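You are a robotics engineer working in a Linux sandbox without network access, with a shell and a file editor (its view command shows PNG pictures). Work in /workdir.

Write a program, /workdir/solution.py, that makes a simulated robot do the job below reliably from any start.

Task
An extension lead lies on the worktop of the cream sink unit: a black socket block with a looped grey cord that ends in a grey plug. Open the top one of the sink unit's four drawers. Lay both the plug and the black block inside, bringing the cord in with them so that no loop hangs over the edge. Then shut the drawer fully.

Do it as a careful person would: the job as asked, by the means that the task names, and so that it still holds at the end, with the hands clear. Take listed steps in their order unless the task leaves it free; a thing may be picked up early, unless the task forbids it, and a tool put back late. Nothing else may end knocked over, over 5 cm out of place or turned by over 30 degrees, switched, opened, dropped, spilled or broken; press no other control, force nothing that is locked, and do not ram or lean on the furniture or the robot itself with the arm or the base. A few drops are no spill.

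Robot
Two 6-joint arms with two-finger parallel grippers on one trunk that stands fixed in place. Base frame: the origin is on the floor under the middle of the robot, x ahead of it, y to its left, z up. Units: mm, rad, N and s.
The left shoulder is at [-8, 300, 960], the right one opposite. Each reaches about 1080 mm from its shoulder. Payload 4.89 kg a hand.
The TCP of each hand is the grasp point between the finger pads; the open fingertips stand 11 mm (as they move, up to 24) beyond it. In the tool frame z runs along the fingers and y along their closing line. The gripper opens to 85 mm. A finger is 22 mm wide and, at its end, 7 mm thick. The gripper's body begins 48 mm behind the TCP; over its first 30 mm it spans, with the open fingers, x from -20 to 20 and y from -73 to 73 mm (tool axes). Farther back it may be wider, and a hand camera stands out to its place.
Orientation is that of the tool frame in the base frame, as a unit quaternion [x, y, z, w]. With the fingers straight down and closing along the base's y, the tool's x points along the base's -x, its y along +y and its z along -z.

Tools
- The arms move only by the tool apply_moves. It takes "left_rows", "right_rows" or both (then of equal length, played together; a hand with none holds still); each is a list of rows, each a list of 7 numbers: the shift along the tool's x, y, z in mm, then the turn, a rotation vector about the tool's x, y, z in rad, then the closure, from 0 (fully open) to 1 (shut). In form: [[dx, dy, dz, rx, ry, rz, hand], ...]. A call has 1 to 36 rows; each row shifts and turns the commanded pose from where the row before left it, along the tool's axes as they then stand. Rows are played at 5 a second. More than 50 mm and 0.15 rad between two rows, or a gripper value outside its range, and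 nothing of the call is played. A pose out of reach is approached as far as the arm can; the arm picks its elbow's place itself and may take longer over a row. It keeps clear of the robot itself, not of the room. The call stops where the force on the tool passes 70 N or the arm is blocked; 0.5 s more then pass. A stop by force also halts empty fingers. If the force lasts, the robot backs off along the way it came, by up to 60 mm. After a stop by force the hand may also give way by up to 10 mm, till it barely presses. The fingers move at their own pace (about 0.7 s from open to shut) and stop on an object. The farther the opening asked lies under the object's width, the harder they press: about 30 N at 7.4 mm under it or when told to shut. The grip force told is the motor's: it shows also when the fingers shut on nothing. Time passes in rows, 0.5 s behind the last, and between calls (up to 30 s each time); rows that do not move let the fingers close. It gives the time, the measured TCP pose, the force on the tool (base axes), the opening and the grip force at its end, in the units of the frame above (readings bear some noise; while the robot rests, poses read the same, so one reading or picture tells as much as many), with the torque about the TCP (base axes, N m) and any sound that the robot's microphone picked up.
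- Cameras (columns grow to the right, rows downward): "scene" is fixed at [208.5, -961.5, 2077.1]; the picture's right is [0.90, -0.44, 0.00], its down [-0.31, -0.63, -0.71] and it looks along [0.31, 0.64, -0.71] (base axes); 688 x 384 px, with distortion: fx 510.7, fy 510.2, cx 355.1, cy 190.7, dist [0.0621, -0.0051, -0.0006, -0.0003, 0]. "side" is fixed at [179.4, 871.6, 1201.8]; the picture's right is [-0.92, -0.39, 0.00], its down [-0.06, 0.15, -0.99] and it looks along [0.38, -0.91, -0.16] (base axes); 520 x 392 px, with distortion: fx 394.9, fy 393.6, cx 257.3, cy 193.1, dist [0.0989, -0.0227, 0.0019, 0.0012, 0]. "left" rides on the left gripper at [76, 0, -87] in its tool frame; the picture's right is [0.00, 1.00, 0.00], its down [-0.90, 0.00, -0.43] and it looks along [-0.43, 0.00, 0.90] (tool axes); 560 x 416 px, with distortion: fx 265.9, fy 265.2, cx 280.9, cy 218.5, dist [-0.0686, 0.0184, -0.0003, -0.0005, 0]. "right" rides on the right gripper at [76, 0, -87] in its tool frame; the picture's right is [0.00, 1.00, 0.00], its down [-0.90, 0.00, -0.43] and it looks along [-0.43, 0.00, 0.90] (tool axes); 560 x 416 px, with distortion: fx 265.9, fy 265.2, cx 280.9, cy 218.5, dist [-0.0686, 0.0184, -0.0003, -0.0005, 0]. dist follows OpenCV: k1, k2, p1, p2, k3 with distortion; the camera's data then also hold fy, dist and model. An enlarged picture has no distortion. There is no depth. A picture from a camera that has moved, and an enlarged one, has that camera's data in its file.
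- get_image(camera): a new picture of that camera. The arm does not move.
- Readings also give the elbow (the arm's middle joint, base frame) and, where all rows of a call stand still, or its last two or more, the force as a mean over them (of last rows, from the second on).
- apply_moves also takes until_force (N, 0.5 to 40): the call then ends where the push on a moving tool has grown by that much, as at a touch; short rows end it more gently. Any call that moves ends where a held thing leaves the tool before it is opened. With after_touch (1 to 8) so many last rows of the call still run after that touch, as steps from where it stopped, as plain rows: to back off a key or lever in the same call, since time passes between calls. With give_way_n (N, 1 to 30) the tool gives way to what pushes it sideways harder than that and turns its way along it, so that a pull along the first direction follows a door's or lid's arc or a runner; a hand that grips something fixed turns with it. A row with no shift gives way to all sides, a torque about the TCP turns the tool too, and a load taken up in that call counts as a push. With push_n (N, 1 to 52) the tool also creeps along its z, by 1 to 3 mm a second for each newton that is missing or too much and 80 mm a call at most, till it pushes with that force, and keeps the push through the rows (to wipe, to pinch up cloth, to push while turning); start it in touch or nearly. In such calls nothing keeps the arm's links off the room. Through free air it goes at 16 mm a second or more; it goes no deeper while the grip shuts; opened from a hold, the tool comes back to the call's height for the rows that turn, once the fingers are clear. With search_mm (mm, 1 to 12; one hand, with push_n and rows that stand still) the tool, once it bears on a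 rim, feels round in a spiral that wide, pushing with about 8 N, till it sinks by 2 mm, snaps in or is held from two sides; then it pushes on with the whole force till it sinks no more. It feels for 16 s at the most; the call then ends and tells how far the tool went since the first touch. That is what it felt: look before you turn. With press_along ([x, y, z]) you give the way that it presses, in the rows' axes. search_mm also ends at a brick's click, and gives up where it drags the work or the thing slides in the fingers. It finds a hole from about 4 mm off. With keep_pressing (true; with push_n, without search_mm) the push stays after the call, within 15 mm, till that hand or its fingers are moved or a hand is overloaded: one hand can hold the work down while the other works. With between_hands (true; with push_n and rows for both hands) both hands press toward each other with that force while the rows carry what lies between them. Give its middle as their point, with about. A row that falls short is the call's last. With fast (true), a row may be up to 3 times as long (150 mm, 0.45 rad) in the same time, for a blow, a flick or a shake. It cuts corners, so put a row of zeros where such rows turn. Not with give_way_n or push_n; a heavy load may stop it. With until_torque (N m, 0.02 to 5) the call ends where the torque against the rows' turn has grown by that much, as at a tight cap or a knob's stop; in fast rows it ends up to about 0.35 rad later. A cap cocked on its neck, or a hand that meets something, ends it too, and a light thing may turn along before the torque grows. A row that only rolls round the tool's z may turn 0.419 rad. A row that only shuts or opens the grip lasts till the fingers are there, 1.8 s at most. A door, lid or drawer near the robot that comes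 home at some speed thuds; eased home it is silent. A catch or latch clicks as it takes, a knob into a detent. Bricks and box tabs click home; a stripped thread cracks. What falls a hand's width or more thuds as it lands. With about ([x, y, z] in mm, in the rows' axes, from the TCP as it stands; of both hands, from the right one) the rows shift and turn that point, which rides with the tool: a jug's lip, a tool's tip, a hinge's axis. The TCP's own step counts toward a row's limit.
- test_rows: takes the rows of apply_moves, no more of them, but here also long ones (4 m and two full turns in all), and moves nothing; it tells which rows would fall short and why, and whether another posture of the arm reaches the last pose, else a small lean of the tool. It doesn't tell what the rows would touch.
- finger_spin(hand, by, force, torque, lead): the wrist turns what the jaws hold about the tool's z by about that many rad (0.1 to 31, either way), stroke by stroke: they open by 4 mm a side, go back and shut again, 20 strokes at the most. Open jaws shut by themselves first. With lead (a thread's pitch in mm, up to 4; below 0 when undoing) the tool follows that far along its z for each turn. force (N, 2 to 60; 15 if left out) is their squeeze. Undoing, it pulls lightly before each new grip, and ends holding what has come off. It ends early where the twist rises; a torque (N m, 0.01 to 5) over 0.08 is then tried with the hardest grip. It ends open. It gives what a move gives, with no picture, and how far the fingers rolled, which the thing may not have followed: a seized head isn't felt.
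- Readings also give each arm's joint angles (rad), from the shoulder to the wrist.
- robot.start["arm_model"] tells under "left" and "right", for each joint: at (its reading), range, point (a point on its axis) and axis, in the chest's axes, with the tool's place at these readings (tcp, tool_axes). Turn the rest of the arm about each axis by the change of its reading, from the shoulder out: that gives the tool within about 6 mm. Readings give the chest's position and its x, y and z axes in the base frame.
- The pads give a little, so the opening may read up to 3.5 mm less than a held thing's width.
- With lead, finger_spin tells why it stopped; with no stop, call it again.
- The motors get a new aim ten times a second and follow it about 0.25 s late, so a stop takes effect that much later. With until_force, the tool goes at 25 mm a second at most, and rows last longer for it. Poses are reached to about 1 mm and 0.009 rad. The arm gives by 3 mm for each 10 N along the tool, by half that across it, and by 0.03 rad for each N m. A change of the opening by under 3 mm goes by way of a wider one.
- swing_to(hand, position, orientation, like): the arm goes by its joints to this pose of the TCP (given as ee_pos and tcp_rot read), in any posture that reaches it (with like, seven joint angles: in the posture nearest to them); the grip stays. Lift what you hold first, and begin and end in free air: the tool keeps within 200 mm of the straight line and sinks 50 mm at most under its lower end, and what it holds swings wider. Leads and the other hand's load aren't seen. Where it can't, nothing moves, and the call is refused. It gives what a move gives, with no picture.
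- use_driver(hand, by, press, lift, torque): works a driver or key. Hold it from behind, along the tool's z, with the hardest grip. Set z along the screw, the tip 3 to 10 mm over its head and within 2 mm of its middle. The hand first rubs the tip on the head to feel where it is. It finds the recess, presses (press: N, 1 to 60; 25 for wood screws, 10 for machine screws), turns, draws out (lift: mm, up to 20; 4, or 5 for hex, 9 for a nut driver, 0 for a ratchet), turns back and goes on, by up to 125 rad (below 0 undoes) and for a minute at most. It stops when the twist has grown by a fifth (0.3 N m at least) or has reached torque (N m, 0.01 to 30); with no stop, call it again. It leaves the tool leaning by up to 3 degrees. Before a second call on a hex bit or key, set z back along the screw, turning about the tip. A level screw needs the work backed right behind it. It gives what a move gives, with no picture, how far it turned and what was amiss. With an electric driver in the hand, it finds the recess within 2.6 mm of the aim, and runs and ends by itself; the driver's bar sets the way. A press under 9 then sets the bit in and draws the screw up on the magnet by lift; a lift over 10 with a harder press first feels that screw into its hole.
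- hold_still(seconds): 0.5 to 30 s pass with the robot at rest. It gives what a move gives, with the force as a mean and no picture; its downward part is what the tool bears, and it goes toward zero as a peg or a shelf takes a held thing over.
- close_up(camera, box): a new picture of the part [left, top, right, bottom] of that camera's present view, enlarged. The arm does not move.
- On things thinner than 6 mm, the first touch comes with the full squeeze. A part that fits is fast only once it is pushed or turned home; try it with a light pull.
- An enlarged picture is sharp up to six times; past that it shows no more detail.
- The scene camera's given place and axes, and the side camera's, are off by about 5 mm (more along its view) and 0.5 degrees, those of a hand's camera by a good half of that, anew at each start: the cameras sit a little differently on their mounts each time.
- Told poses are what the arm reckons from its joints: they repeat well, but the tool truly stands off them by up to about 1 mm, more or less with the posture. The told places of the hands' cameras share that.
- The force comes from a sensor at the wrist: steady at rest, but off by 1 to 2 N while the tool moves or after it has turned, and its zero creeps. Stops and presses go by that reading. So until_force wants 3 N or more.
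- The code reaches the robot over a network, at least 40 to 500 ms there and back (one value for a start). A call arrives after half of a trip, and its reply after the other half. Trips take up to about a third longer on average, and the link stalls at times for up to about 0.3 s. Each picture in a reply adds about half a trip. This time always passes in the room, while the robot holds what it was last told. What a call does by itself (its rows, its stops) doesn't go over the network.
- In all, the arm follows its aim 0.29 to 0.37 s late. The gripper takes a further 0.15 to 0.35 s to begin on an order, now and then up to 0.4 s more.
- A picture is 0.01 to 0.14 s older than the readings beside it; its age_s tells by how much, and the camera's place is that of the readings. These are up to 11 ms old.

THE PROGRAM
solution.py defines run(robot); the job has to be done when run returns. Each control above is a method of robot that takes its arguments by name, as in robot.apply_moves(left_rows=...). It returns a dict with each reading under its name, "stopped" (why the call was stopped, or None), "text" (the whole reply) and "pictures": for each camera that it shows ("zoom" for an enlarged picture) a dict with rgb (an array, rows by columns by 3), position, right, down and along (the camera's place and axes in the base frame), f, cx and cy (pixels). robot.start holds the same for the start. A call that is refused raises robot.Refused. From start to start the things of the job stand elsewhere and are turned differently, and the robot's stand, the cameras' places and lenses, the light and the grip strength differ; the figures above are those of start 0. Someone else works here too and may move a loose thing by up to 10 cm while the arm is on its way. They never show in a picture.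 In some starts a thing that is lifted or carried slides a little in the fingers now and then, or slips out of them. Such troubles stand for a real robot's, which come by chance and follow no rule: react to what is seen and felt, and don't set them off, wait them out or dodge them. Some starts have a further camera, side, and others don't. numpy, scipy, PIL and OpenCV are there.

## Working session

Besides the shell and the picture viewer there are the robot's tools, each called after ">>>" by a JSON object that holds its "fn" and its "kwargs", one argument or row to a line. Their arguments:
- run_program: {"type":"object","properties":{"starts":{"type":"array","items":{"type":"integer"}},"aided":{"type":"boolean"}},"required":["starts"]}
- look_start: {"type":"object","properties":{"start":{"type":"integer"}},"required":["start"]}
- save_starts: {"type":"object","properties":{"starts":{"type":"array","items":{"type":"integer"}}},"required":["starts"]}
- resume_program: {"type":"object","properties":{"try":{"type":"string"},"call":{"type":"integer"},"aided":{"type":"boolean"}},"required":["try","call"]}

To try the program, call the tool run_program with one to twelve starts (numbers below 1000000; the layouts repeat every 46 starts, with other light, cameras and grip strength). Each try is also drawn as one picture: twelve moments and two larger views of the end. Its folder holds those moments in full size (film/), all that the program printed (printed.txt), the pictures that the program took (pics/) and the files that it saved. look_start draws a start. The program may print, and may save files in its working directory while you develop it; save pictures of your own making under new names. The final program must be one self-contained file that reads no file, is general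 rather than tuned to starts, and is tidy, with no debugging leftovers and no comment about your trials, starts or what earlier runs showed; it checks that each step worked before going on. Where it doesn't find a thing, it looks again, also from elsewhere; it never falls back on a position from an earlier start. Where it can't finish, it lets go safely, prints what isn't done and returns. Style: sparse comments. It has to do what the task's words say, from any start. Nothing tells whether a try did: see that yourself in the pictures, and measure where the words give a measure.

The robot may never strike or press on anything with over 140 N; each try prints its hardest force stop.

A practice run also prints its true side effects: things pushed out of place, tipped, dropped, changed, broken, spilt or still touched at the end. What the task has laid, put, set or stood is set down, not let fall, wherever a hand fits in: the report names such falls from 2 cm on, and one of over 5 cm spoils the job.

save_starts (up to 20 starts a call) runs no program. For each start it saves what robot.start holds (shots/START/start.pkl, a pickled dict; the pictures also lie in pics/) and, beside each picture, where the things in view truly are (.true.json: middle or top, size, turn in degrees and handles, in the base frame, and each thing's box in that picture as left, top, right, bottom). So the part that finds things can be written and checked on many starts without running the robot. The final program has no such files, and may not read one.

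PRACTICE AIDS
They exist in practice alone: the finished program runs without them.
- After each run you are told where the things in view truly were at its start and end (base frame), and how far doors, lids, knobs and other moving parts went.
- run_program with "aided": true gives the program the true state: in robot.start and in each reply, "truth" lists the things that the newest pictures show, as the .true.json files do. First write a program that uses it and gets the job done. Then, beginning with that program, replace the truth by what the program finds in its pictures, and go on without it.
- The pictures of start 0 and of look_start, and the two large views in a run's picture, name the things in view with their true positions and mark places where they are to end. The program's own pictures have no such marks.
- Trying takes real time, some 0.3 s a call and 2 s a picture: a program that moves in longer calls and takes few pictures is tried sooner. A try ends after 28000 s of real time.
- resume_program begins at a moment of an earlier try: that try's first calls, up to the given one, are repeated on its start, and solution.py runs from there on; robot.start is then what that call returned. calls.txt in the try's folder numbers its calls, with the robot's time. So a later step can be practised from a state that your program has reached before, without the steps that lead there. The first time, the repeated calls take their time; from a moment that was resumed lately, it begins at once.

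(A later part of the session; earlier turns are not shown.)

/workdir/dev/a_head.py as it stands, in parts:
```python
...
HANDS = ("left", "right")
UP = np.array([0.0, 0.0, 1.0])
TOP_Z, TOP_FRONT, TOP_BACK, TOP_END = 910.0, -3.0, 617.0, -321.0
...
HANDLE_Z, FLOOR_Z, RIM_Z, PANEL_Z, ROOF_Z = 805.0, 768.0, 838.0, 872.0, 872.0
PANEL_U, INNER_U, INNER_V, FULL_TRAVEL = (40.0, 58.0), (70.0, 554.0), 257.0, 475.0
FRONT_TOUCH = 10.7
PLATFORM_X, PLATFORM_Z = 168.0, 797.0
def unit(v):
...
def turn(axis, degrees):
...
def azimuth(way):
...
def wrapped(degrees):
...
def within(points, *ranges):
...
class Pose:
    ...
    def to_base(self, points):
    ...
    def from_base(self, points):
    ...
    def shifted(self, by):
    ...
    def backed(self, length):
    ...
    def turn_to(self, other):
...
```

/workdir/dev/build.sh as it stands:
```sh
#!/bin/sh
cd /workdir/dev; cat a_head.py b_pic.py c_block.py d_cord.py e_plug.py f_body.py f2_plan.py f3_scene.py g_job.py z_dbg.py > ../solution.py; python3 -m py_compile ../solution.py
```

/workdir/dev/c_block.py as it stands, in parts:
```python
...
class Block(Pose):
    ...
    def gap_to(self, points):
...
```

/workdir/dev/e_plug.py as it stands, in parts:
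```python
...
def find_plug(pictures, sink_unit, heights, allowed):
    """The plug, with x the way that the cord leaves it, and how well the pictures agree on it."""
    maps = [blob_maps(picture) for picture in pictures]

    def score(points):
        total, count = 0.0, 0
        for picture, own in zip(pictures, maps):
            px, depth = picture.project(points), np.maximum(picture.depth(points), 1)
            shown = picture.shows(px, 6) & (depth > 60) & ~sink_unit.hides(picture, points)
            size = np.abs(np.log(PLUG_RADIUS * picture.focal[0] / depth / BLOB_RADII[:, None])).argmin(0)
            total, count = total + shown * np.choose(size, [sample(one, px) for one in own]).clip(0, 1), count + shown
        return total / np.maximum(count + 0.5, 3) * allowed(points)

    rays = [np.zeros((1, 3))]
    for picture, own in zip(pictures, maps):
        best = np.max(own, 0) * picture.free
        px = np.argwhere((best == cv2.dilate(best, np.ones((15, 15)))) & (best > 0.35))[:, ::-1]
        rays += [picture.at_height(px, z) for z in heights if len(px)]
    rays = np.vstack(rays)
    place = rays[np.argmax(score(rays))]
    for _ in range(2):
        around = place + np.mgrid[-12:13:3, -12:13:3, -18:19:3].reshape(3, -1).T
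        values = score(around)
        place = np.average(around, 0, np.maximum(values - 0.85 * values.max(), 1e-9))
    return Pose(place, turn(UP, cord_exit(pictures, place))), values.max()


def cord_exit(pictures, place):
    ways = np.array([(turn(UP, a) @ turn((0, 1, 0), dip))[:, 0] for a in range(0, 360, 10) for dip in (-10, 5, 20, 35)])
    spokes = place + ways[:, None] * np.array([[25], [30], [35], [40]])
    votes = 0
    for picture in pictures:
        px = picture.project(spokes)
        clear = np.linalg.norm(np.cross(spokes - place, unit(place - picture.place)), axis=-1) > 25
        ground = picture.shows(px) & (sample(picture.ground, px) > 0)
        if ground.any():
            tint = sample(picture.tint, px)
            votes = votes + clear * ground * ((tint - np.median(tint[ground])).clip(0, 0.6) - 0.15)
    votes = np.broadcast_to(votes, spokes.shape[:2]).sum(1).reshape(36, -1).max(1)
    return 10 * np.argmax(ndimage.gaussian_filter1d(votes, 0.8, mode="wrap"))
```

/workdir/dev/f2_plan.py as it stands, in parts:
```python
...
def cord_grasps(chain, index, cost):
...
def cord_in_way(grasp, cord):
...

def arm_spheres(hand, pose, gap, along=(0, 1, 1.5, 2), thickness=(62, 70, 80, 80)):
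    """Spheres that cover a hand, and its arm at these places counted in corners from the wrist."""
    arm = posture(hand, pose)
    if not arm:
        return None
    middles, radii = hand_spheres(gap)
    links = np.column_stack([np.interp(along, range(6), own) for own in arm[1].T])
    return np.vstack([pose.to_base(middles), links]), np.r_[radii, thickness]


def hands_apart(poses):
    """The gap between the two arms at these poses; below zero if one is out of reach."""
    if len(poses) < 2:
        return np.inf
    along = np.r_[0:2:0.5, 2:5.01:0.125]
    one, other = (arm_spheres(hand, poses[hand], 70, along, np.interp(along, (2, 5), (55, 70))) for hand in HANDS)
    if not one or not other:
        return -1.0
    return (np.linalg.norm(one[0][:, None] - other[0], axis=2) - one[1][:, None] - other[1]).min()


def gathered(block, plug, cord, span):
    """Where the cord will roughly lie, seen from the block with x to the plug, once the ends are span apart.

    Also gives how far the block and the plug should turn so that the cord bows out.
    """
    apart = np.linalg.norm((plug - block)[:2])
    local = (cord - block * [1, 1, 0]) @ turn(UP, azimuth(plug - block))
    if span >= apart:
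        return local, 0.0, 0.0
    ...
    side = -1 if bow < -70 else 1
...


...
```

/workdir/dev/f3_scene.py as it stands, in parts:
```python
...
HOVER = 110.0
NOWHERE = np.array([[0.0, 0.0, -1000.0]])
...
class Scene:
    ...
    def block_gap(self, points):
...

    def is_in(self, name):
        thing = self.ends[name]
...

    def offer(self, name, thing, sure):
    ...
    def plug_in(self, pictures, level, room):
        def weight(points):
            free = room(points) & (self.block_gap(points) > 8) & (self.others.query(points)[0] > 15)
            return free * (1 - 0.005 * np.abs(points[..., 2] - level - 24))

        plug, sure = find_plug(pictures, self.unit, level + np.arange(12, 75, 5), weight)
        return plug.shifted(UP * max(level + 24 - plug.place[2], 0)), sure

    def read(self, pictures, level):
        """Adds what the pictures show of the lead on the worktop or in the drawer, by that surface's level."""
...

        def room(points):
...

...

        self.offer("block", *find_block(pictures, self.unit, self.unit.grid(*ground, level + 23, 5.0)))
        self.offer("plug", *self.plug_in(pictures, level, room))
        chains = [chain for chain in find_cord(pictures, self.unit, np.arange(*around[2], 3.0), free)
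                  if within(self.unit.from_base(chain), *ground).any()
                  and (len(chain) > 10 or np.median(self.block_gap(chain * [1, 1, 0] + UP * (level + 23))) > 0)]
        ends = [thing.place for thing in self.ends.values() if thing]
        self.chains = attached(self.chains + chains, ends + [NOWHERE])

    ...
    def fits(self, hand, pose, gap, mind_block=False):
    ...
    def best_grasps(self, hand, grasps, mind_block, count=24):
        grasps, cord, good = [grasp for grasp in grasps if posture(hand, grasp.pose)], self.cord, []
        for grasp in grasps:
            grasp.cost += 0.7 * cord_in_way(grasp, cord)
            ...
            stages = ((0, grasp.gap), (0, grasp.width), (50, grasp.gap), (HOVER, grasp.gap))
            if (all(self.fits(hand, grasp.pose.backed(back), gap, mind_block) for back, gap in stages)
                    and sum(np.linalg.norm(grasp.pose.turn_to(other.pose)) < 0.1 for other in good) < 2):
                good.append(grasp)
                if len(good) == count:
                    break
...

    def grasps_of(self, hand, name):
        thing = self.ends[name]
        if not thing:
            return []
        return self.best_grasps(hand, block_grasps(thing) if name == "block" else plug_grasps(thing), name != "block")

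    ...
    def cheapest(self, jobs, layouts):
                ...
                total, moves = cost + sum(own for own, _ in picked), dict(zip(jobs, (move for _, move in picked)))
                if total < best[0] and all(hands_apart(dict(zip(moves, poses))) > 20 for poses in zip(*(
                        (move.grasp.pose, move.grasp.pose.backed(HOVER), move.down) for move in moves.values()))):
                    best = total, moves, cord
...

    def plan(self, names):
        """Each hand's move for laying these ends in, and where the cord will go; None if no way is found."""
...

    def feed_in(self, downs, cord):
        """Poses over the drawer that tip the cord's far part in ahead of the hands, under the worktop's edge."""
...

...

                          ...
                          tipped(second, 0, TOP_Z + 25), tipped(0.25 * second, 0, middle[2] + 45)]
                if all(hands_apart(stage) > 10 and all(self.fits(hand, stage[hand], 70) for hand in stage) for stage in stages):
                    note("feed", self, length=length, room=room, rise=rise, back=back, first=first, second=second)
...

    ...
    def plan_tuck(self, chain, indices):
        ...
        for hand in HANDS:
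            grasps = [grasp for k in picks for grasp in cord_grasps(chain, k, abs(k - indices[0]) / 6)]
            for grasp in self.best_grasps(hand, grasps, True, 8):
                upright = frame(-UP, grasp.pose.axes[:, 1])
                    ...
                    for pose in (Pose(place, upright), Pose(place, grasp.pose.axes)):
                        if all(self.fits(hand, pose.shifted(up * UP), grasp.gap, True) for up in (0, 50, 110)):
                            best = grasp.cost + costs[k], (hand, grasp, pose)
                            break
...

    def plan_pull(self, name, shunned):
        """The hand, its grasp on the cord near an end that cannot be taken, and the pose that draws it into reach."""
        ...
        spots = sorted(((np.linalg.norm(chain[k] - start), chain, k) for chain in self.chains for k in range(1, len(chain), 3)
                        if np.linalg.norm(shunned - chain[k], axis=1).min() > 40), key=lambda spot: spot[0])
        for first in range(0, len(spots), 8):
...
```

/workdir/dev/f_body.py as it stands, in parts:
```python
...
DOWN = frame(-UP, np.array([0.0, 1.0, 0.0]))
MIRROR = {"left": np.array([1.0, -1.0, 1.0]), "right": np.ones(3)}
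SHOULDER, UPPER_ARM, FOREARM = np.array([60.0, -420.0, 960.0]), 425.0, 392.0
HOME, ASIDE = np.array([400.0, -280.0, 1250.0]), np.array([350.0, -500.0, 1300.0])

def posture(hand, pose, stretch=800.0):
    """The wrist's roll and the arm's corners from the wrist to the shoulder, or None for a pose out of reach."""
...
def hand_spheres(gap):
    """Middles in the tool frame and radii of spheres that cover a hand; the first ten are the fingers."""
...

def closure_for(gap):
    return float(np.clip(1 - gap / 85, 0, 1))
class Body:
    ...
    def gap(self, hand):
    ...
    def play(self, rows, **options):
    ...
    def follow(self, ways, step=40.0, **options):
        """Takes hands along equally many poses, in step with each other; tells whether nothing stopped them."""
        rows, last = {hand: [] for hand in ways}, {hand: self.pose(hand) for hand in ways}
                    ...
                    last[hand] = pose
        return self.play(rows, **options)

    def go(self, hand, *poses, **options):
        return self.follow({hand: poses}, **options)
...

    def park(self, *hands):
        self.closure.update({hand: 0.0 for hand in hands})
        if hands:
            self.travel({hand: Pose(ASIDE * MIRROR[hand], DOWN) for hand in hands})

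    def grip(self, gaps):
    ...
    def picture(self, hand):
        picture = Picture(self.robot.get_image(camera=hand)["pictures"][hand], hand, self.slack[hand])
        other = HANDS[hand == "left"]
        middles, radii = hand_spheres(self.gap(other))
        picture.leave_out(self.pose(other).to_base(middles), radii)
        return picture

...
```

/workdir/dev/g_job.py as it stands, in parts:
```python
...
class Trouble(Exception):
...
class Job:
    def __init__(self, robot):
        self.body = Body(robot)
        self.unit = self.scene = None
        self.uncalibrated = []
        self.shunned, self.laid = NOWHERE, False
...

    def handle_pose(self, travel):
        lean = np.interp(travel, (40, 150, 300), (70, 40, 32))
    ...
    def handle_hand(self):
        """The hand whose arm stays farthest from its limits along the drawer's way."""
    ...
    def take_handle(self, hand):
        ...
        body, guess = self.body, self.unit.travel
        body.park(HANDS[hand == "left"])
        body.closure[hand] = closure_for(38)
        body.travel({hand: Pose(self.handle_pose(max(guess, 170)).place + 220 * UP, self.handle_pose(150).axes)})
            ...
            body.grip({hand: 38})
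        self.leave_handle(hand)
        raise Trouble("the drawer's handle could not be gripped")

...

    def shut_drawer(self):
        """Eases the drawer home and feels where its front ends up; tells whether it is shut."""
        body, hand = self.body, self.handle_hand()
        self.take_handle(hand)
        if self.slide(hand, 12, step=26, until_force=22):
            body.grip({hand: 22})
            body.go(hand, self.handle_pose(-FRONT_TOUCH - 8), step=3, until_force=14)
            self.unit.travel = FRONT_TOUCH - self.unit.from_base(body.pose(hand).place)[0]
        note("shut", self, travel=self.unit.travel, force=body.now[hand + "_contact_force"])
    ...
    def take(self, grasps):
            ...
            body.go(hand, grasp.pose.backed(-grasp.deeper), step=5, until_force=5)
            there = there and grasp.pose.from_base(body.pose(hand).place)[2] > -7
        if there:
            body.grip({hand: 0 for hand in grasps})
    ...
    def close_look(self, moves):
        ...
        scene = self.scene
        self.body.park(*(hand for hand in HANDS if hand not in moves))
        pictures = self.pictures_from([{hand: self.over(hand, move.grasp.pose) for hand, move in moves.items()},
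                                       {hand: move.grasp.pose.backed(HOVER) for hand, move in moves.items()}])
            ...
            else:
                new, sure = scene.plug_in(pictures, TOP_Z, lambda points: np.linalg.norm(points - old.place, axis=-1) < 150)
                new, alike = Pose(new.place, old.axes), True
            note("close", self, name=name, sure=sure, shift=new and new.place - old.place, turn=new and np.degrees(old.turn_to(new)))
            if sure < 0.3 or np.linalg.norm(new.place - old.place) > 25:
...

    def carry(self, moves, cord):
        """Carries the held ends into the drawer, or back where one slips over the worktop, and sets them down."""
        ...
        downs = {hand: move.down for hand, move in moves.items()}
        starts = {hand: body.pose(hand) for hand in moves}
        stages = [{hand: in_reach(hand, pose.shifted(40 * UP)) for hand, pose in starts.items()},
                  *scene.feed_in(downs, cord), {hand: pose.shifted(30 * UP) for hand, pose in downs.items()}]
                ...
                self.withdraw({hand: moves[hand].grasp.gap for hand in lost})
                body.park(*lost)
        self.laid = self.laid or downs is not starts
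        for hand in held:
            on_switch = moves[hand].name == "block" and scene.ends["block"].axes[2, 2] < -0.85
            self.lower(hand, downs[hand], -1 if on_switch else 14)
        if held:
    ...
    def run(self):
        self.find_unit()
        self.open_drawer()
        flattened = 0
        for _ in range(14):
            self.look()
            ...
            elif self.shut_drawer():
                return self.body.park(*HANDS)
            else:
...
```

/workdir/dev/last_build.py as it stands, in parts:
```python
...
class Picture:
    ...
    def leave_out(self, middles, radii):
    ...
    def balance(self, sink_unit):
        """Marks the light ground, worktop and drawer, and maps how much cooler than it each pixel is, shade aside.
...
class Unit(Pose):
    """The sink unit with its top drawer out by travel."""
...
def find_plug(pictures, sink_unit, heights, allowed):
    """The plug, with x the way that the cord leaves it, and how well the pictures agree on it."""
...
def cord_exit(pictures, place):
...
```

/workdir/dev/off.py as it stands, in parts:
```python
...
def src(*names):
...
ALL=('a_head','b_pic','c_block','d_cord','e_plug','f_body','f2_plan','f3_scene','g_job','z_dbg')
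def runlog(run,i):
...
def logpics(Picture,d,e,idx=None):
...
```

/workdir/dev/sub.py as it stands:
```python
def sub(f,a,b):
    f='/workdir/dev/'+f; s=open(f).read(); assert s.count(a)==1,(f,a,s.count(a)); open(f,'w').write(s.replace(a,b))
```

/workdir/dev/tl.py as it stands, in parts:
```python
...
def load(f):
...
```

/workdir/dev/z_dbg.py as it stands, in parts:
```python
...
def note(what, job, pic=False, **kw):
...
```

```bash
cd /workdir/dev; python3 - <<'E'
from sub import sub
# --- body
sub('f_body.py',"HOME, ASIDE = np.array([400.0, -280.0, 1250.0]), np.array([350.0, -500.0, 1300.0])","HOME, ASIDE = np.array([400.0, -280.0, 1250.0]), np.array([400.0, -500.0, 1300.0])\nOTHER = dict(zip(HANDS, HANDS[::-1]))")
sub('f_body.py','''        """Takes hands along equally many poses, in step with each other; tells whether nothing stopped them."""''','''        """Takes hands along equally many poses, in step with each other; tells whether they got to the end."""''')
sub('f_body.py','''        return self.play(rows, **options)

    def go''','''        return self.play(rows, **options) and all(np.linalg.norm(self.pose(hand).place - last[hand].place) < 12 for hand in ways)

    def go''')
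sub('f_body.py','''    def park(self, *hands):
        self.closure.update({hand: 0.0 for hand in hands})
        if hands:
            self.travel({hand: Pose(ASIDE * MIRROR[hand], DOWN) for hand in hands})
''','''    def go_home(self):
        self.closure = {hand: 0.0 for hand in HANDS}
        self.travel({hand: Pose(HOME * MIRROR[hand], DOWN) for hand in HANDS})

    def make_room(self, hand, poses):
        """Parks the other hand out of the way of this one's poses."""
        self.closure[OTHER[hand]] = 0.0
        self.travel({OTHER[hand]: parking(hand, poses)[1]})
''')
sub('f_body.py','''        other = HANDS[hand == "left"]
        middles, radii = hand_spheres(self.gap(other))
        picture.leave_out(self.pose(other).to_base(middles), radii)
''','''        middles, radii = hand_spheres(self.gap(OTHER[hand]))
        picture.leave_out(self.pose(OTHER[hand]).to_base(middles), radii)
''')
s=open('f2_plan.py').read(); a=s.index('def arm_spheres'); b=s.index('def gathered')
moved=s[a:b]; open('f2_plan.py','w').write(s[:a]+s[b:])
moved+='''def parking(hand, poses):
    """The gap to the other arm while this hand goes through these poses, and where the other hand waits for it."""
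    places = [Pose(place * MIRROR[OTHER[hand]], DOWN) for place in (HOME, ASIDE)]
    return max(((min(hands_apart({hand: pose, OTHER[hand]: place}) for pose in poses), place) for place in places),
               key=lambda option: min(option[0], 100))


'''
moved=moved.replace('''    if len(poses) < 2:
        return np.inf
''','''    if len(poses) < 2:
        return min(parking(hand, [pose])[0] for hand, pose in poses.items())
''')
sub('f_body.py','def closure_for(gap):',moved+'def closure_for(gap):')
# --- handle
s=open('g_job.py').read(); a=s.index('    def handle_pose'); b=s.index('    def shut_drawer')
new='''    def handle_pose(self, travel, twist):
        lean = np.interp(travel, (40, 150, 300), (70, 40, 32))
        return Pose(self.unit.to_base((-travel, 0, HANDLE_Z)), self.unit.axes @ turn((0, 1, 0), -lean) @ DOWN @ twist)

    def handle_way(self, travel, twist):
        """The poses by which a hand comes down to the handle."""
        grasp = self.handle_pose(travel, twist)
        return [grasp.backed(70).shifted(110 * UP), grasp.backed(70), grasp.backed(35), grasp]

    def handle_ease(self, hand, twist, travel):
        """How far an arm at the handle keeps from its limits, the furniture and the other arm."""
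        poses, opened = self.handle_way(travel, twist), Unit(*self.unit.pose, travel)
        ease = hands_apart({hand: poses[-1], OTHER[hand]: Pose(HOME * MIRROR[OTHER[hand]], DOWN)}) - 30
        for pose in poses if ease > 0 else ():
            if not posture(hand, pose):
                return -1.0
            points, radii = arm_spheres(hand, pose, 38)
            span = np.linalg.norm(points[-1] - SHOULDER * MIRROR[hand])
            ease = min(ease, 10 * (opened.gap_to(points) - radii)[10:].min(), span - 230, 800 - span,
                       hands_apart({hand: pose, OTHER[hand]: Pose(HOME * MIRROR[OTHER[hand]], DOWN)}) - 30)
        return ease

    def choose_handle_grip(self):
        """Picks the hand and its twist that can draw the drawer out farthest; gives that travel."""
        travels = np.arange(FULL_TRAVEL - 12, -25, -25).clip(0)[::-1]
        corners = [self.unit.to_base([(-out - 20, 0, 0), (PANEL_U[0] - out, 298, 0), (PANEL_U[0] - out, -298, 0)]) for out in travels]
        travels, best = travels[np.min(corners, 1)[:, 0] > PLATFORM_X + 24], (0.0, 0.0, None)
        for hand, roll, slant in product(HANDS, (90, -90), (0, 20, -20, 40, -40)):
            twist, least = turn(UP, roll) @ turn((0, 1, 0), slant), 60.0
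            for travel in travels:
                least = min(least, self.handle_ease(hand, twist, travel))
                if least <= 0:
                    break
                best = max(best, (travel + least - abs(slant) / 4, travel, (hand, twist)), key=lambda option: option[0])
        if best[1] < 200:
            raise Trouble("the drawer is out of reach")
        self.handle_grip = best[2]
        return best[1]

    def take_handle(self):
        """Grips the handle, feeling for it a little nearer and farther if the fingers come up empty."""
        body, (hand, twist) = self.body, self.handle_grip
        body.go_home()
        body.closure[hand] = closure_for(38)
        body.travel({hand: self.handle_way(self.unit.travel, twist)[0]})
        for off in (0, -14, 14):
            *way, grasp = self.handle_way(max(self.unit.travel + off, 0), twist)[1:]
            body.go(hand, *way)
            body.go(hand, grasp, until_force=10)
            body.grip({hand: 0})
            if 7 < body.gap(hand) < 17:
                return
            body.grip({hand: 38})
        self.leave_handle()
        raise Trouble("the drawer's handle could not be gripped")

    def slide(self, goal, **options):
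        (hand, twist), start = self.handle_grip, self.unit.travel
        stops = np.linspace(start, goal, int(abs(goal - start) / 25) + 2)[1:]
        free = self.body.go(hand, *(self.handle_pose(stop, twist) for stop in stops), **options)
        self.unit.travel = -self.unit.from_base(self.body.pose(hand).place)[0]
        return free and self.body.gap(hand) > 7

    def leave_handle(self):
        hand = self.handle_grip[0]
        self.body.grip({hand: 38})
        clear = self.body.pose(hand).backed(70)
        self.body.go(hand, clear, clear.shifted(110 * UP))
        self.body.go_home()

    def open_drawer(self):
        goal = self.choose_handle_grip()
        for _ in range(3):
            self.take_handle()
            done = self.slide(goal, step=27)
            self.leave_handle()
            note("opened", self, travel=self.unit.travel, hand=self.handle_grip[0], twist=np.degrees(Rotation.from_matrix(self.handle_grip[1]).as_euler("ZYX")))
            if done:
                return
        if self.unit.travel < 200:
            raise Trouble("the drawer did not open")

'''
open('g_job.py','w').write(s[:a]+new+s[b:])
sub('g_job.py','''        body, hand = self.body, self.handle_hand()
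        self.take_handle(hand)
        if self.slide(hand, 12, step=26, until_force=22):
            body.grip({hand: 22})
            body.go(hand, self.handle_pose(-FRONT_TOUCH - 8), step=3, until_force=14)
''','''        body, (hand, twist) = self.body, self.handle_grip
        self.take_handle()
        if self.slide(12, step=26, until_force=22):
            body.grip({hand: 22})
            body.go(hand, self.handle_pose(-FRONT_TOUCH - 8, twist), step=3, until_force=14)
''')
sub('g_job.py','''        self.leave_handle(hand)
        return self.unit.travel < 3''','''        self.leave_handle()
        return self.unit.travel < 3''')
sub('g_job.py',"        self.unit = self.scene = None\n","        self.unit = self.scene = self.handle_grip = None\n")
sub('g_job.py',"""        self.body.park(*(hand for hand in HANDS if hand not in moves))
""","""        for hand, move in moves.items() if len(moves) == 1 else ():
            self.body.make_room(hand, [move.grasp.pose.backed(HOVER), move.grasp.pose, move.down])
""")
sub('g_job.py',"""                body.park(*lost)
""","""                for hand in held:
                    body.make_room(hand, [body.pose(hand), downs[hand]])
""")
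sub('g_job.py',"""        body.park(HANDS[hand == "left"])
        body.closure[hand] = closure_for(grasp.gap)""","""        body.make_room(hand, [grasp.pose.backed(HOVER), grasp.pose, down])
        body.closure[hand] = closure_for(grasp.gap)""")
sub('g_job.py',"return self.body.park(*HANDS)","return")
E
cat > t38.py <<'E'
from off import *
exec(src(*ALL[:-1]))
np.set_printoptions(precision=0,suppress=True,linewidth=200)
cal=pickle.load(open('cal.pkl','rb'))
J=Job.__new__(Job); seen=set()
for i in range(46):
    U=J.unit=Unit(*cal[i][0]); key=tuple((U.pose/[25,25,5]).round())
    if key in seen: continue
    seen.add(key); t=time.time(); W=J.choose_handle_grip(); h,tw=J.handle_grip
    print(i,U.pose,W,h,np.degrees(Rotation.from_matrix(tw).as_euler("ZYX")),np.array([J.handle_ease(h,tw,k) for k in (0,50,100,200,W)]),'%.1f'%(time.time()-t))
E
python3 t38.py
```

```text
0 [ 681. -138.    0.] 463.0 right [-90.  40.   0.] [101. 204. 166. 142.  69.] 1.0
2 [631. -39.  -0.] 413.0 left [90.  0.  0.] [213. 185. 175. 158.  82.] 0.8Traceback (most recent call last):
  File "/workdir/dev/t38.py", line 9, in <module>
    seen.add(key); t=time.time(); W=J.choose_handle_grip(); h,tw=J.handle_grip
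                                    ~~~~~~~~~~~~~~~~~~~~^^
  File "<string>", line 1408, in choose_handle_grip
Trouble: the drawer is out of reach
```

```bash
cd /workdir/dev; cat > t39.py <<'E'
from off import *
exec(src(*ALL[:-1]))
np.set_printoptions(precision=0,suppress=True,linewidth=200)
J=Job.__new__(Job); U=J.unit=Unit(580,-39,0)
tw=turn(UP,90)
for t in (0,13,38,63,88,150,200,300,363):
    U.travel=t
    for k in (1,3):
        p=J.handle_way(t,tw)[k]; a=posture('left',p)
        sp=arm_spheres('left',p,38)
        print(t,k,a and a[1][:3].ravel(),sp and (U.gap_to(sp[0])-sp[1])[10:])
E
python3 t39.py
```

```text
0 1 [287. -39. 912. 255.  -3. 824. 355.  86. 824.] [ 88. 131. 109. 129. 152. 110. 136. 158. 144.  57.  17.  57. 107.]
0 3 [353. -39. 888. 320.  -8. 798. 412.  89. 798.] [ 23.  93.  53.  67. 104. 146.  76.  95.  83. 123.  82. 118. 101.]
13 1 [274. -39. 912. 242.  -2. 825. 344.  85. 825.] [101. 143. 122. 142. 139.  97. 149. 171. 157.  53.   4.  45.  96.]
13 3 [340. -39. 888. 307.  -7. 799. 401.  89. 799.] [ 36.  95.  65.  79. 117. 159.  88. 107.  95. 110.  69. 106. 111.]
38 1 [249. -39. 912. 217.   1. 826. 323.  84. 826.] [126. 161. 147. 158. 114.  72. 174. 177. 182.  53. -21.  22.  75.]
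38 3 [315. -39. 888. 282.  -5. 799. 379.  87. 799.] [ 60.  95.  85. 104. 142. 137. 112. 132. 119.  85.  44.  83. 123.]
63 1 [237. -39. 943. 199.  12. 866. 306.  92. 866.] [124. 160. 145. 141.  99.  86. 172. 161. 166.  84.  -1.   5.  58.]
63 3 [300. -39. 912. 260.   4. 831. 359.  95. 831.] [ 58.  97.  82. 101. 140. 121. 109. 130. 117.  70.  22.  61. 111.]
88 1 [231. -39. 975. 187.  21. 908. 295. 100. 908.] [115. 156. 137. 127.  90. 114. 162. 147. 151. 116.  41.  31.  47.]
88 3 [289. -39. 937. 243.  13. 866. 343. 102. 866.] [ 50.  98.  77.  94. 131. 108. 103. 123. 110.  78.   5.  45.  95.]
150 1 [ 229.  -39. 1044.  177.   33. 1000.  285.  112. 1000.] [ 93. 124. 115. 108. 140. 175. 133. 136. 124. 185. 133. 123. 123.]
150 3 [274. -39. 990. 218.  28. 943. 320. 115. 943.] [ 29.  95.  62.  74. 109. 121.  84. 102.  90. 131.  76.  66.  72.]
200 1 [ 191.  -39. 1053.  141.   39. 1015.  255.  111. 1015.] [ 89.  78.  98. 113. 147. 183. 122. 141. 129. 194. 148. 138. 138.]
200 3 [233. -39. 997. 179.  34. 956. 287. 114. 956.] [ 26.  94.  59.  70.  91. 127.  81.  98.  87. 138.  89.  79.  78.]
300 1 [ 115.  -39. 1070.   76.   50. 1045.  199.  104. 1045.] [ 82.  79. 104. 123. 159. 197. 130. 151. 138. 211. 178. 168. 132.]
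300 3 [ 152.  -39. 1010.  107.   46.  982.  225.  109.  982.] [ 19.  23.  46.  63.  98. 138.  72.  91.  79. 151. 115. 105.  65.]
363 1 [  52.  -39. 1070.   25.   56. 1053.  153.   93. 1053.] [ 82.  79. 104. 123. 159. 197. 130. 151. 138. 211. 186. 167. 128.]
363 3 [  89.  -39. 1010.   55.   52.  989.  180.   99.  989.] [ 19.  19.  46.  63.  98. 138.  72.  91.  79. 151. 122. 102.  60.]
```

```bash
cd /workdir/dev; python3 - <<'E'
from sub import sub
s=open('g_job.py').read(); a=s.index('    def handle_way'); b=s.index('    def take_handle')
new='''    def handle_way(self, travel, twist):
        """The poses by which a hand comes down to the handle."""
        grasp = self.handle_pose(travel, twist)
        return [grasp.backed(55).shifted(110 * UP), grasp.backed(55), grasp.backed(35), grasp]

    def handle_ease(self, hand, pose, travel):
        """How far an arm at the handle keeps from its limits, the furniture and the other arm."""
        if not posture(hand, pose):
            return -1.0
        points, radii = arm_spheres(hand, pose, 38)
        span = np.linalg.norm(points[-1] - SHOULDER * MIRROR[hand])
        return min(10 * (Unit(*self.unit.pose, travel).gap_to(points) - radii)[10:].min(), span - 230, 800 - span,
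                   hands_apart({hand: pose, OTHER[hand]: Pose(HOME * MIRROR[OTHER[hand]], DOWN)}) - 25)

    def choose_handle_grip(self):
        """Picks the hand and its twist that can draw the drawer out farthest; gives that travel."""
        travels = np.arange(FULL_TRAVEL - 12, -25, -25).clip(0)[::-1]
        corners = [self.unit.to_base([(-out - 20, 0, 0), (PANEL_U[0] - out, 298, 0), (PANEL_U[0] - out, -298, 0)]) for out in travels]
        travels, best = travels[np.min(corners, 1)[:, 0] > PLATFORM_X + 24], (0.0, 0.0, None)
        for hand, roll, slant in product(HANDS, (90, -90), (0, 20, -20, 40, -40)):
            twist, least = turn(UP, roll) @ turn((0, 1, 0), slant), 30.0
            for travel in travels:
                eases = [self.handle_ease(hand, pose, travel) for pose in self.handle_way(travel, twist)]
                least = min(least, min(eases) if travel == 0 else eases[-1])
                if least > 0 and min(eases) > 0:
                    best = max(best, (travel + min(least, *eases) - abs(slant) / 2, travel, (hand, twist)),
                               key=lambda option: option[0])
        if best[1] < 200:
            raise Trouble("the drawer is out of reach")
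        self.handle_grip = best[2]
        return best[1]

'''
open('g_job.py','w').write(s[:a]+new+s[b:])
sub('g_job.py',"clear = self.body.pose(hand).backed(70)","clear = self.body.pose(hand).backed(55)")
E
sed -i 's/J.handle_ease(h,tw,k) for k in (0,50,100,200,W)/J.handle_ease(h,J.handle_pose(k,tw),k) for k in (0,50,100,200,W)/' t38.py; python3 t38.py
```

```text
0 [ 681. -138.    0.] 463.0 left [ 90. -20.   0.] [192. 233. 257. 212.  56.] 1.2
2 [631. -39.  -0.] 413.0 left [90.  0.  0.] [226. 241. 220. 173.  99.] 1.0
3 [580. -39.   0.] 363.0 left [90.  0.  0.] [226. 202. 149. 151.  97.] 0.9
4 [792. 101.  45.] 463.0 left [ 90. -20.   0.] [174. 189. 221.  65.  90.] 1.2
5 [680. -40.  -0.] 463.0 left [90.  0.  0.] [226. 255. 254. 200.  98.] 1.2
6 [ 781. -140.   -0.] 463.0 left [90.  0.  0.] [ 89. 128. 174. 179.  51.] 1.3
8 [576.  11.   0.] 363.0 left [90. 20.  0.] [192. 190. 166. 128.  66.] 0.9
10 [679.  61.   0.] 463.0 right [90.  0.  0.] [214. 251. 240. 202.  74.] 1.2
11 [580.  61.   0.] 363.0 right [90.  0.  0.] [226. 189. 158. 135.  75.] 0.9
12 [ 580. -139.    0.] 363.0 left [ 90. -20.   0.] [192. 202. 179. 142.  55.] 0.9
14 [729.  12.   0.] 463.0 left [90.  0.  0.] [226. 265. 249. 188.  69.] 1.3
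21 [779.  61.  -0.] 463.0 left [90.  0.  0.] [219. 263. 254. 187.  34.] 1.3
22 [730. -90.   0.] 463.0 left [90.  0.  0.] [158. 196. 244. 201.  64.] 0.9
23 [ 629. -290.   -0.] 313.0 left [-90.  20.   0.] [107. 136. 145.  89.  12.] 0.6
24 [862.  30.  45.] 463.0 right [90.  0.  0.] [129. 180. 234. 256.  36.] 0.8
29 [631. -90.   0.] 413.0 left [90.  0.  0.] [222. 211. 188. 149.  49.] 0.7
30 [728. 111.   0.] 463.0 right [90.  0.  0.] [145. 183. 230. 191.  47.] 0.9
36 [ 728. -189.    0.] 463.0 left [ 90. -20.   0.] [129. 165. 210. 203.  49.] 0.9
37 [ 880. -140.    0.] 463.0 left [ 90. -20.   0.] [ 53.  95. 142. 208. 160.] 1.1
38 [579. -89.   0.] 363.0 left [90.  0.  0.] [209. 170. 147. 112.  48.] 0.8
39 [932. -42.  45.] 463.0 right [90.  0.  0.] [ 92. 141. 193. 256. 110.] 0.8
44 [629.  11.   0.] 413.0 left [90.  0.  0.] [226. 235. 184. 129.  63.] 0.9
```

```bash
cd /workdir/dev; python3 - <<'E'
from sub import sub
sub('f3_scene.py','''        self.offer("plug", *self.plug_in(pictures, level, room))
''','')
sub('f3_scene.py','''        ends = [thing.place for thing in self.ends.values() if thing]
''','''        near_cord = cKDTree(np.vstack([chain for chain in self.chains + chains if len(chain) > 6] + [NOWHERE]))
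        self.offer("plug", *self.plug_in(pictures, level, lambda points: room(points) * np.interp(
            near_cord.query(points)[0], (70, 130), (1, 0.75))))
        ends = [thing.place for thing in self.ends.values() if thing]
''')
sub('f3_scene.py','''            free = room(points) & (self.block_gap(points) > 8) & (self.others.query(points)[0] > 15)
            return free * (1''','''            free = (self.block_gap(points) > 8) & (self.others.query(points)[0] > 15)
            return free * room(points) * (1''')
sub('f3_scene.py','''        if not thing:
            return []
''','''        if not thing or name == "plug" and not within(self.unit.from_base(thing.place), (32, TOP_BACK), (TOP_END + 18, 1000)):
            return []
''')
sub('f3_scene.py','''    def feed_in(self''','''    def way_clear(self):
        """The level shift that draws the cord out from beside or under other things before it is lifted."""
        others, cord = cKDTree(self.others.data[self.others.data[:, 2] > 0, :2]), self.cord

        def crowding(shift):
            return sum((np.maximum(60 - others.query((cord + k * shift)[:, :2])[0], 0) ** 2).sum() for k in (0.2, 0.5, 1))

        if not crowding(np.zeros(3)):
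            return np.zeros(3)
        return min((-110 * turn(UP, a) @ self.unit.u for a in (0, 20, -20, 40, -40, 60, -60)), key=crowding)

    def feed_in(self''')
sub('g_job.py','''        starts = {hand: body.pose(hand) for hand in moves}
''','''        starts = self.slide_clear(moves)
''')
sub('g_job.py','''    def carry(self''','''    def slide_clear(self, moves):
        """Draws the held ends along the worktop where the cord might hook something; gives their poses on it."""
        starts, shift = {hand: self.body.pose(hand) for hand in moves}, self.scene.way_clear()
        shares = {hand: np.clip((self.unit.from_base(pose.place)[0] - 70) / 110, 0, 1) for hand, pose in starts.items()}
        slid = {hand: pose.shifted(shares[hand] * shift + 6 * UP) for hand, pose in starts.items()}
        note("clear", self, shift=shift)
        if not shift.any() or hands_apart(slid) < 20 or not all(self.scene.fits(hand, slid[hand], moves[hand].grasp.width) for hand in moves):
            return starts
        self.body.follow({hand: [pose.shifted(6 * UP), slid[hand]] for hand, pose in starts.items()}, step=10)
        return {hand: self.body.pose(hand).shifted(-6 * UP) for hand in moves}

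    def carry(self''')
sub('f3_scene.py','''                        if all(self.fits(hand, pose.shifted(up * UP), grasp.gap, True) for up in (0, 50, 110)):
''','''                        if (all(self.fits(hand, pose.shifted(up * UP), grasp.gap, True) for up in (0, 50, 110))
                                and parking(hand, [grasp.pose, pose])[0] > 25):
''')
sub('f3_scene.py',"for poses in zip(*(\n","for poses in zip(*(\n")
sub('f3_scene.py',"hands_apart(dict(zip(moves, poses))) > 20","hands_apart(dict(zip(moves, poses))) > 25")
sub('f3_scene.py',"hands_apart(stage) > 10","hands_apart(stage) > 20")
sub('f3_scene.py','''            if (all(self.fits(hand, grasp.pose.backed(back), gap, mind_block) for back, gap in stages)
                    and sum(np.linalg.norm(grasp.pose.turn_to(other.pose)) < 0.1 for other in good) < 2):
''','''            if (all(self.fits(hand, grasp.pose.backed(back), gap, mind_block) for back, gap in stages)
                    and sum(np.linalg.norm(grasp.pose.turn_to(other.pose)) < 0.1 for other in good) < 2
                    and parking(hand, [grasp.pose])[0] > 25):
''')
sub('g_job.py','''            there = there and grasp.pose.from_base(body.pose(hand).place)[2] > -7
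''','''            there = there and within(grasp.pose.from_base(body.pose(hand).place), (-7, 7), (-7, 7), (-7, 20))
''')
sub('g_job.py','''        flattened = 0
        for _''','''        flattened = jams = 0
        for _''')
sub('g_job.py','''                self.open_drawer()
                flattened, self.shunned = 0, NOWHERE
''','''                if jams == 2:
                    raise Trouble("the drawer jams before it is shut")
                self.open_drawer()
                flattened, jams, self.shunned = 0, jams + 1, NOWHERE
''')
E
sh build.sh; cat > t40.py <<'E'
# re-read a logged look and plan: RUN start:look ...
from off import *
exec(src(*ALL[:-1]))
def note(what,job,**kw): print('  ',what,' '.join('%s=%s'%(k,str(v).replace('np.float64','').replace('array','')[:170] if not isinstance(v,float) else round(v,2)) for k,v in kw.items()))
np.set_printoptions(precision=0,suppress=True,linewidth=200)
run=sys.argv[1]
for a in sys.argv[2:]:
    i,k=map(int,a.split(':'))
    d,L=runlog(run,i); e=[e for e in L if e['what']=='look'][k]
    U=Unit(*e['unit'][0],float(os.environ.get('TRAVEL',e['unit'][1]))); P=logpics(Picture,d,e)
    for p in P: p.balance(U)
    t=time.time(); S=Scene(U,cKDTree(NOWHERE)); S.read(P,e['kw']['level'])
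    print(a,{k:round(float(v),2) for k,v in S.sure.items()},[t and U.from_base(t.place) for t in S.ends.values()],S.way_clear()@U.axes,'%.1fs'%(time.time()-t))
    t=time.time(); plan=S.plan(['block','plug'])
    if plan: S.feed_in({h:m.down for h,m in plan[0].items()},plan[1])
    else:
        for n in S.ends:
            r=S.plan_pull(n,NOWHERE); print('   pull',n,[len(S.grasps_of(h,n)) for h in HANDS],r and (r[0],U.from_base(r[1].pose.place),U.from_base(r[2].place)))
    print('   %.1fs'%(time.time()-t))
E
python3 t40.py 015 16:0 21:0 19:0 25:0 26:0; TRAVEL=313 python3 t40.py 015 23:0;  python3 t40.py 014 4:0 9:0 8:0
```

```text
16:0 {'block': 0.72, 'plug': 0.85} [array([293., 271., 938.]), array([323.,  18., 935.])] [-103.   38.    0.] 7.1s
   plan cost=8.17 moves=[('left', 'block', (1.4812714293674025), 72, (12.168303523598624), ([-247.,   88.,  787.])), ('right', 'plug', (6.68), 40, (48.000000000000014), ([-235., -166.,  792.]))]
   feed length=230.92 room=228.02 rise=70 back=0 first=47.41 second=30.0
   1.3s
21:0 {'block': 0.76, 'plug': 0.51} [array([ 40., 131., 932.]), array([  52., -310.,  934.])] [0. 0. 0.] 6.9s
   plan cost=inf moves=None
   pull block [24, 24] None
   pull plug [0, 0] ('left', array([  66., -298.,  946.]), array([ 145., -158.,  954.]))
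   7.6s
19:0 {'block': 0.6, 'plug': 0.75} [array([257., 476., 946.]), array([ 314., -115.,  934.])] [-110.   -0.    0.] 6.4s
   plan cost=11.64 moves=[('left', 'block', (1.7593611708463763), 72, (24.30911001421151), ([-238.,  165.,  796.])), ('right', 'plug', (7.8835374149659865), 40, (48.779013819199086), ([-298., -17
   feed length=294.21 room=255.3 rise=70 back=30.47 first=35.3 second=30.0
   1.2s
25:0 {'block': 0.78, 'plug': 0.92} [array([125.,  41., 933.]), array([ 214., -132.,  937.])] [0. 0. 0.] 6.0s
   plan cost=3.57 moves=[('left', 'block', (1.3962206779154234), 72, (12.235262367279542), ([-298.,  105.,  788.])), ('right', 'plug', (2.1035374149659867), 40, (15.57339365477228), ([-264.,  -8
   feed length=280.92 room=267.66 rise=70 back=4.4 first=37.24 second=30.0
   1.7s
26:0 {'block': 0.69, 'plug': 0.92} [array([168., 333., 936.]), array([362., -54., 938.])] [-103.   38.    0.] 7.0s
   plan cost=8.43 moves=[('left', 'block', (0.012635739355001103), 72, (0.31589348387462085), ([-268.,  165.,  786.])), ('right', 'plug', (7.714149659863945), 40, (51.0400437951876), ([-209., -1
   feed length=233.2 room=225.73 rise=70 back=0 first=46.8 second=30.0
   1.0s
23:0 {'block': 0.69, 'plug': 0.87} [array([114.,  96., 933.]), array([ 339., -154.,  935.])] [0. 0. 0.] 6.9s
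   plan cost=6.58 moves=[('left', 'block', (3.6046165943069743), 72, (12.222852874203275), ([-133.,  165.,  793.])), ('right', 'plug', (1.1600000000000001), 40, (23.999999999999975), ([-133., -1
   feed length=300.34 room=120.01 rise=70 back=89.98 first=34.47 second=29.96
   1.0s
4:0 {'block': 0.73, 'plug': 0.6} [array([ 95.,  23., 940.]), array([  28., -305.,  934.])] [0. 0. 0.] 7.3s
   plan cost=inf moves=None
   pull block [24, 0] ('left', array([137., 123., 938.]), array([172., 123., 946.]))
   pull plug [0, 0] ('left', array([  49., -226.,  940.]), array([152., -91., 948.]))
   3.2s
9:0 {'block': 0.72, 'plug': 0.9} [array([297.,  74., 937.]), array([153., -44., 938.])] [0. 0. 0.] 6.1s
   plan cost=5.15 moves=[('left', 'block', (3.5788493457025865), 72, (11.5786716590936), ([-92.,  15., 797.])), ('right', 'plug', (0.0), 40, (0.0), ([-125., -169.,  795.]))]
   feed length=160.43 room=95.51 rise=70 back=48.85 first=30.0 second=18.0
   1.2s
8:0 {'block': 0.52, 'plug': 0.87} [array([273., 119., 940.]), array([ 342., -185.,  939.])] [-110.   -0.    0.] 6.6s
   plan cost=7.08 moves=[('left', 'block', (3.013868900849139), 46, (42.01338918789514), ([-109.,  132.,  809.])), ('right', 'plug', (0.4), 40, (12.000000000000018), ([-215., -173.,  796.]))]
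   feed length=290.32 room=149.14 rise=70 back=58.5 first=35.84 second=30.0
   4.9s
```

```bash
cd /workdir/dev; cat >> t40.py <<'E'
    if os.environ.get('G'):
        p=S.ends['plug']; T={t['name']:t for t in e['truth']}
        print('plug dir',azimuth(p.axes[:,0]),'logged',azimuth(e['ends']['plug'][2][:,0]))
        near=S.cord[np.linalg.norm(S.cord-p.place,axis=1)<50]; print(p.from_base(near).tolist().__len__(),p.from_base(near)[:14].ravel())
        for g in S.grasps_of('right','plug')[:4]: print(round(g.cost,2),cord_in_way(g,S.cord),g.pose.axes[:,2].round(2).tolist(),p.from_base(g.pose.place),azimuth(g.pose.axes[:,1])-azimuth(p.axes[:,1]))
E
G=1 python3 t40.py 015 16:0 19:0 26:0 | grep -v "feed\|plan"; grep -h plan ../runs/015_start{16,19,26}/log.txt | cut -c1-120
```

```text
16:0 {'block': 0.72, 'plug': 0.85} [array([293., 271., 938.]), array([323.,  18., 935.])] [-103.   38.    0.] 6.3s
   0.8s
plug dir -100.0 logged 9.999999999999998
5 [  6. -18.  17.   7. -23.  21.   9. -29.  26.  11. -35.  31.   0.   0.   0.]
6.68 5.2 [0.48, 0.57, -0.67] [ 0.  0. -1.] -29.999999999999996
6.68 5.2 [0.48, 0.57, -0.67] [ 0.  0. -1.] 150.00000000000003
6.8 5.0 [0.42, 0.62, -0.66] [0. 0. 4.] -15.0
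6.8 5.0 [0.42, 0.62, -0.66] [0. 0. 4.] 165.0
19:0 {'block': 0.6, 'plug': 0.75} [array([257., 476., 946.]), array([ 314., -115.,  934.])] [-110.   -0.    0.] 6.3s
   0.9s
plug dir 70.0 logged 70.0
11 [ 47.   3.  -7.  39.   3.  -6.  31.   3.  -5.  25.   3.  -5.  30.   9.   1.  25.   8.   0.  19.   4.  -3.  14.  -0.  -6.  10.  -5. -10.   7. -10. -14.   0.   0.   0.]
7.88 5.0 [0.64, 0.39, -0.66] [0. 0. 4.] -30.0
7.88 5.0 [0.64, 0.39, -0.66] [0. 0. 4.] -210.0
9.04 6.0 [0.67, 0.31, -0.67] [ 0.  0. -1.] -45.0
9.04 6.0 [0.67, 0.31, -0.67] [ 0.  0. -1.] -225.0
26:0 {'block': 0.69, 'plug': 0.92} [array([168., 333., 936.]), array([362., -54., 938.])] [-103.   38.    0.] 6.3s
   0.9s
plug dir -69.99999999999999 logged -69.99999999999999
12 [ 47.   3.   7.  42.   4.   3.  36.   4.  -2.  31.   4.  -6.  10.  11. -20.   7.   8. -14.   4.   6.  -8.  -1.   2.  -2.  -6.  -1.   4.  -9.  -4.  10. -11.  -8.  15.   0.   0.   0.]
7.71 0.0 [0.52, 0.58, -0.63] [0. 0. 4.] -45.00000000000001
7.71 0.0 [0.52, 0.58, -0.63] [0. 0. 4.] 135.0
8.41 1.0 [0.77, -0.11, -0.63] [0. 0. 4.] 45.00000000000001
8.41 1.0 [0.77, -0.11, -0.63] [0. 0. 4.] -135.0
 39 plan cost=2.83 moves=((left block 1.48 72 12 [-247 88 787]) (right plug 1.34 40 36 [-235 -167 793])) gaps 85 85 
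 38 plan cost=12 moves=((left block 1.76 72 24 [-238 165 796]) (right plug 7.88 40 49 [-298 -170 796])) gaps 85 85 
 44 plan cost=8.43 moves=((left block 0.01 72 0.32 [-268 165 786]) (right plug 7.71 40 51 [-209 -170 800])) gaps 85 85 
```

```bash
cd /workdir/dev; cat > t41.py <<'E'
# plug direction on logged looks (uses logged chains and plug)
from off import *
exec(src(*ALL[:-1]))
np.set_printoptions(precision=0,suppress=True,linewidth=200)
out=[]
for run in sys.argv[1:]:
  for d in sorted(glob.glob(f'/workdir/runs/{run}_start*')):
    i=int(d.split('start')[1]); L=runlog(run,i)[1]
    for e in [e for e in L if e['what']=='look' and e['kw']['level']==TOP_Z][:2]:
        T={t['name']:t for t in e['truth']}; t=T.get('extension plug')
        if not t or t['centre'][2]<900 or not e['ends']['plug']: continue
        U=Unit(*e['unit'][0],e['unit'][1]); P=logpics(Picture,d+'/',e)
        for p in P: p.balance(U)
        place=e['ends']['plug'][1]
        if np.linalg.norm(place-t['centre'])>30: continue
        yaw=t.get('turn',t.get('yaw',t.get('turned')))
        if yaw is None: print(t); raise SystemExit
        errs=[round(wrapped(cord_exit(P,place+k,*([e['chains']] if cord_exit.__code__.co_argcount>2 else []))-yaw)) for k in ([0,0,0],[3,2,-3],[-3,2,0])]
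        out.append(errs)
        if max(map(abs,errs))>30: print(run,i,errs)
print(len(out),np.percentile(np.abs(out),[50,75,90,95]))
E
python3 t41.py 012 014 015
```

```text
014 14 [-7, 133, -7]
014 4 [60, 60, 40]
014 4 [51, 61, 51]
014 5 [-87, -97, -87]
015 16 [-5, -115, -5]
33 [ 5. 10. 42. 64.]
```

```bash
cd /workdir/dev; cp e_plug.py /tmp/e_plug.bak; python3 - <<'E'
from sub import sub
sub('e_plug.py','''    return Pose(place, turn(UP, cord_exit(pictures, place))), values.max()''','''    return place, values.max()''')
sub('e_plug.py','''    """The plug, with x the way that the cord leaves it, and how well the pictures agree on it."""''','''    """The plug's place, and how well the pictures agree on it."""''')
sub('e_plug.py','''def cord_exit(pictures, place):
''','''def cord_exit(pictures, place, chains):
    """The heading at which the cord leaves the plug."""
''')
sub('e_plug.py','''    return 10 * np.argmax(ndimage.gaussian_filter1d(votes, 0.8, mode="wrap"))''','''    for chain in chains:
        out, along = chain - place, np.gradient(chain, axis=0)
        far = np.linalg.norm(out, axis=1) + 1e-9
        radial = np.abs((out * along).sum(1)) > 0.85 * far * np.linalg.norm(along, axis=1)
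        for way in out[radial & (far > 24) & (far < 60)]:
            votes[int(round(azimuth(way) / 10)) % 36] += min(len(chain), 12) / 3
    return 10 * np.argmax(ndimage.gaussian_filter1d(votes, 0.8, mode="wrap"))''')
E
python3 t41.py 012 014 015
```

```text
014 4 [70, 70, 70]
014 4 [71, 71, 71]
015 16 [175, 175, -5]
33 [ 5.  8. 12. 70.]
```

```bash
cd /workdir/dev; python3 - <<'E'
from sub import sub
sub('f3_scene.py','''        plug, sure = find_plug(pictures, self.unit, level + np.arange(12, 75, 5), weight)
        return plug.shifted(UP * max(level + 24 - plug.place[2], 0)), sure
''','''        place, sure = find_plug(pictures, self.unit, level + np.arange(12, 75, 5), weight)
        return place + UP * max(level + 24 - place[2], 0), sure
''')
sub('f3_scene.py','''        self.offer("plug", *self.plug_in(pictures, level, lambda points: room(points) * np.interp(
            near_cord.query(points)[0], (70, 130), (1, 0.75))))
''','''        place, sure = self.plug_in(pictures, level, lambda points: room(points) * np.interp(
            near_cord.query(points)[0], (70, 130), (1, 0.75)))
        self.offer("plug", Pose(place, turn(UP, cord_exit(pictures, place, chains))), sure)
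''')
sub('g_job.py','''                new, sure = scene.plug_in(pictures, TOP_Z, lambda points: np.linalg.norm(points - old.place, axis=-1) < 150)
                new, alike = Pose(new.place, old.axes), True
''','''                place, sure = scene.plug_in(pictures, TOP_Z, lambda points: np.linalg.norm(points - old.place, axis=-1) < 150)
                new, alike = Pose(place, old.axes), True
''')
sub('f3_scene.py','''    def is_in(self''','''    def plug_gap(self, points):
        return np.linalg.norm(points - (self.ends["plug"].place if self.ends["plug"] else NOWHERE[0]), axis=-1) - 24

    def is_in(self''')
sub('f3_scene.py','''        grasps, cord, good = [grasp for grasp in grasps if posture(hand, grasp.pose)], self.cord, []
''','''        grasps, good = [grasp for grasp in grasps if posture(hand, grasp.pose)], []
        cord = self.cord[self.plug_gap(self.cord) > 0]
''')
sub('f3_scene.py','''            grasps = [grasp for k in picks for grasp in cord_grasps(chain, k, abs(k - indices[0]) / 6)]
''','''            grasps = [grasp for k in picks if self.plug_gap(chain[k]) > 20
                      for grasp in cord_grasps(chain, k, abs(k - indices[0]) / 6)]
''')
sub('f3_scene.py','''                        if np.linalg.norm(shunned - chain[k], axis=1).min() > 40), key''','''                        if np.linalg.norm(shunned - chain[k], axis=1).min() > 40 and self.plug_gap(chain[k]) > 20), key''')
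E
sh build.sh; python3 t40.py 015 16:0 21:0 | cut -c1-200
```

```text
16:0 {'block': 0.72, 'plug': 0.85} [array([293., 271., 938.]), array([323.,  18., 935.])] [-103.   38.    0.] 6.3s
   plan cost=3.37 moves=[('left', 'block', (1.4812714293674025), 72, (12.168303523598624), ([-247.,   88.,  787.])), ('right', 'plug', (1.8800000000000001), 40, (48.000000000000014), ([-235., -1
   feed length=230.92 room=228.02 rise=70 back=0 first=47.41 second=30.0
   1.0s
21:0 {'block': 0.76, 'plug': 0.51} [array([ 40., 131., 932.]), array([  52., -310.,  934.])] [0. 0. 0.] 7.1s
   plan cost=inf moves=None
   pull block [24, 24] None
   pull plug [0, 0] ('left', array([111.,  55., 943.]), array([189., 196., 951.]))
   7.3s
```

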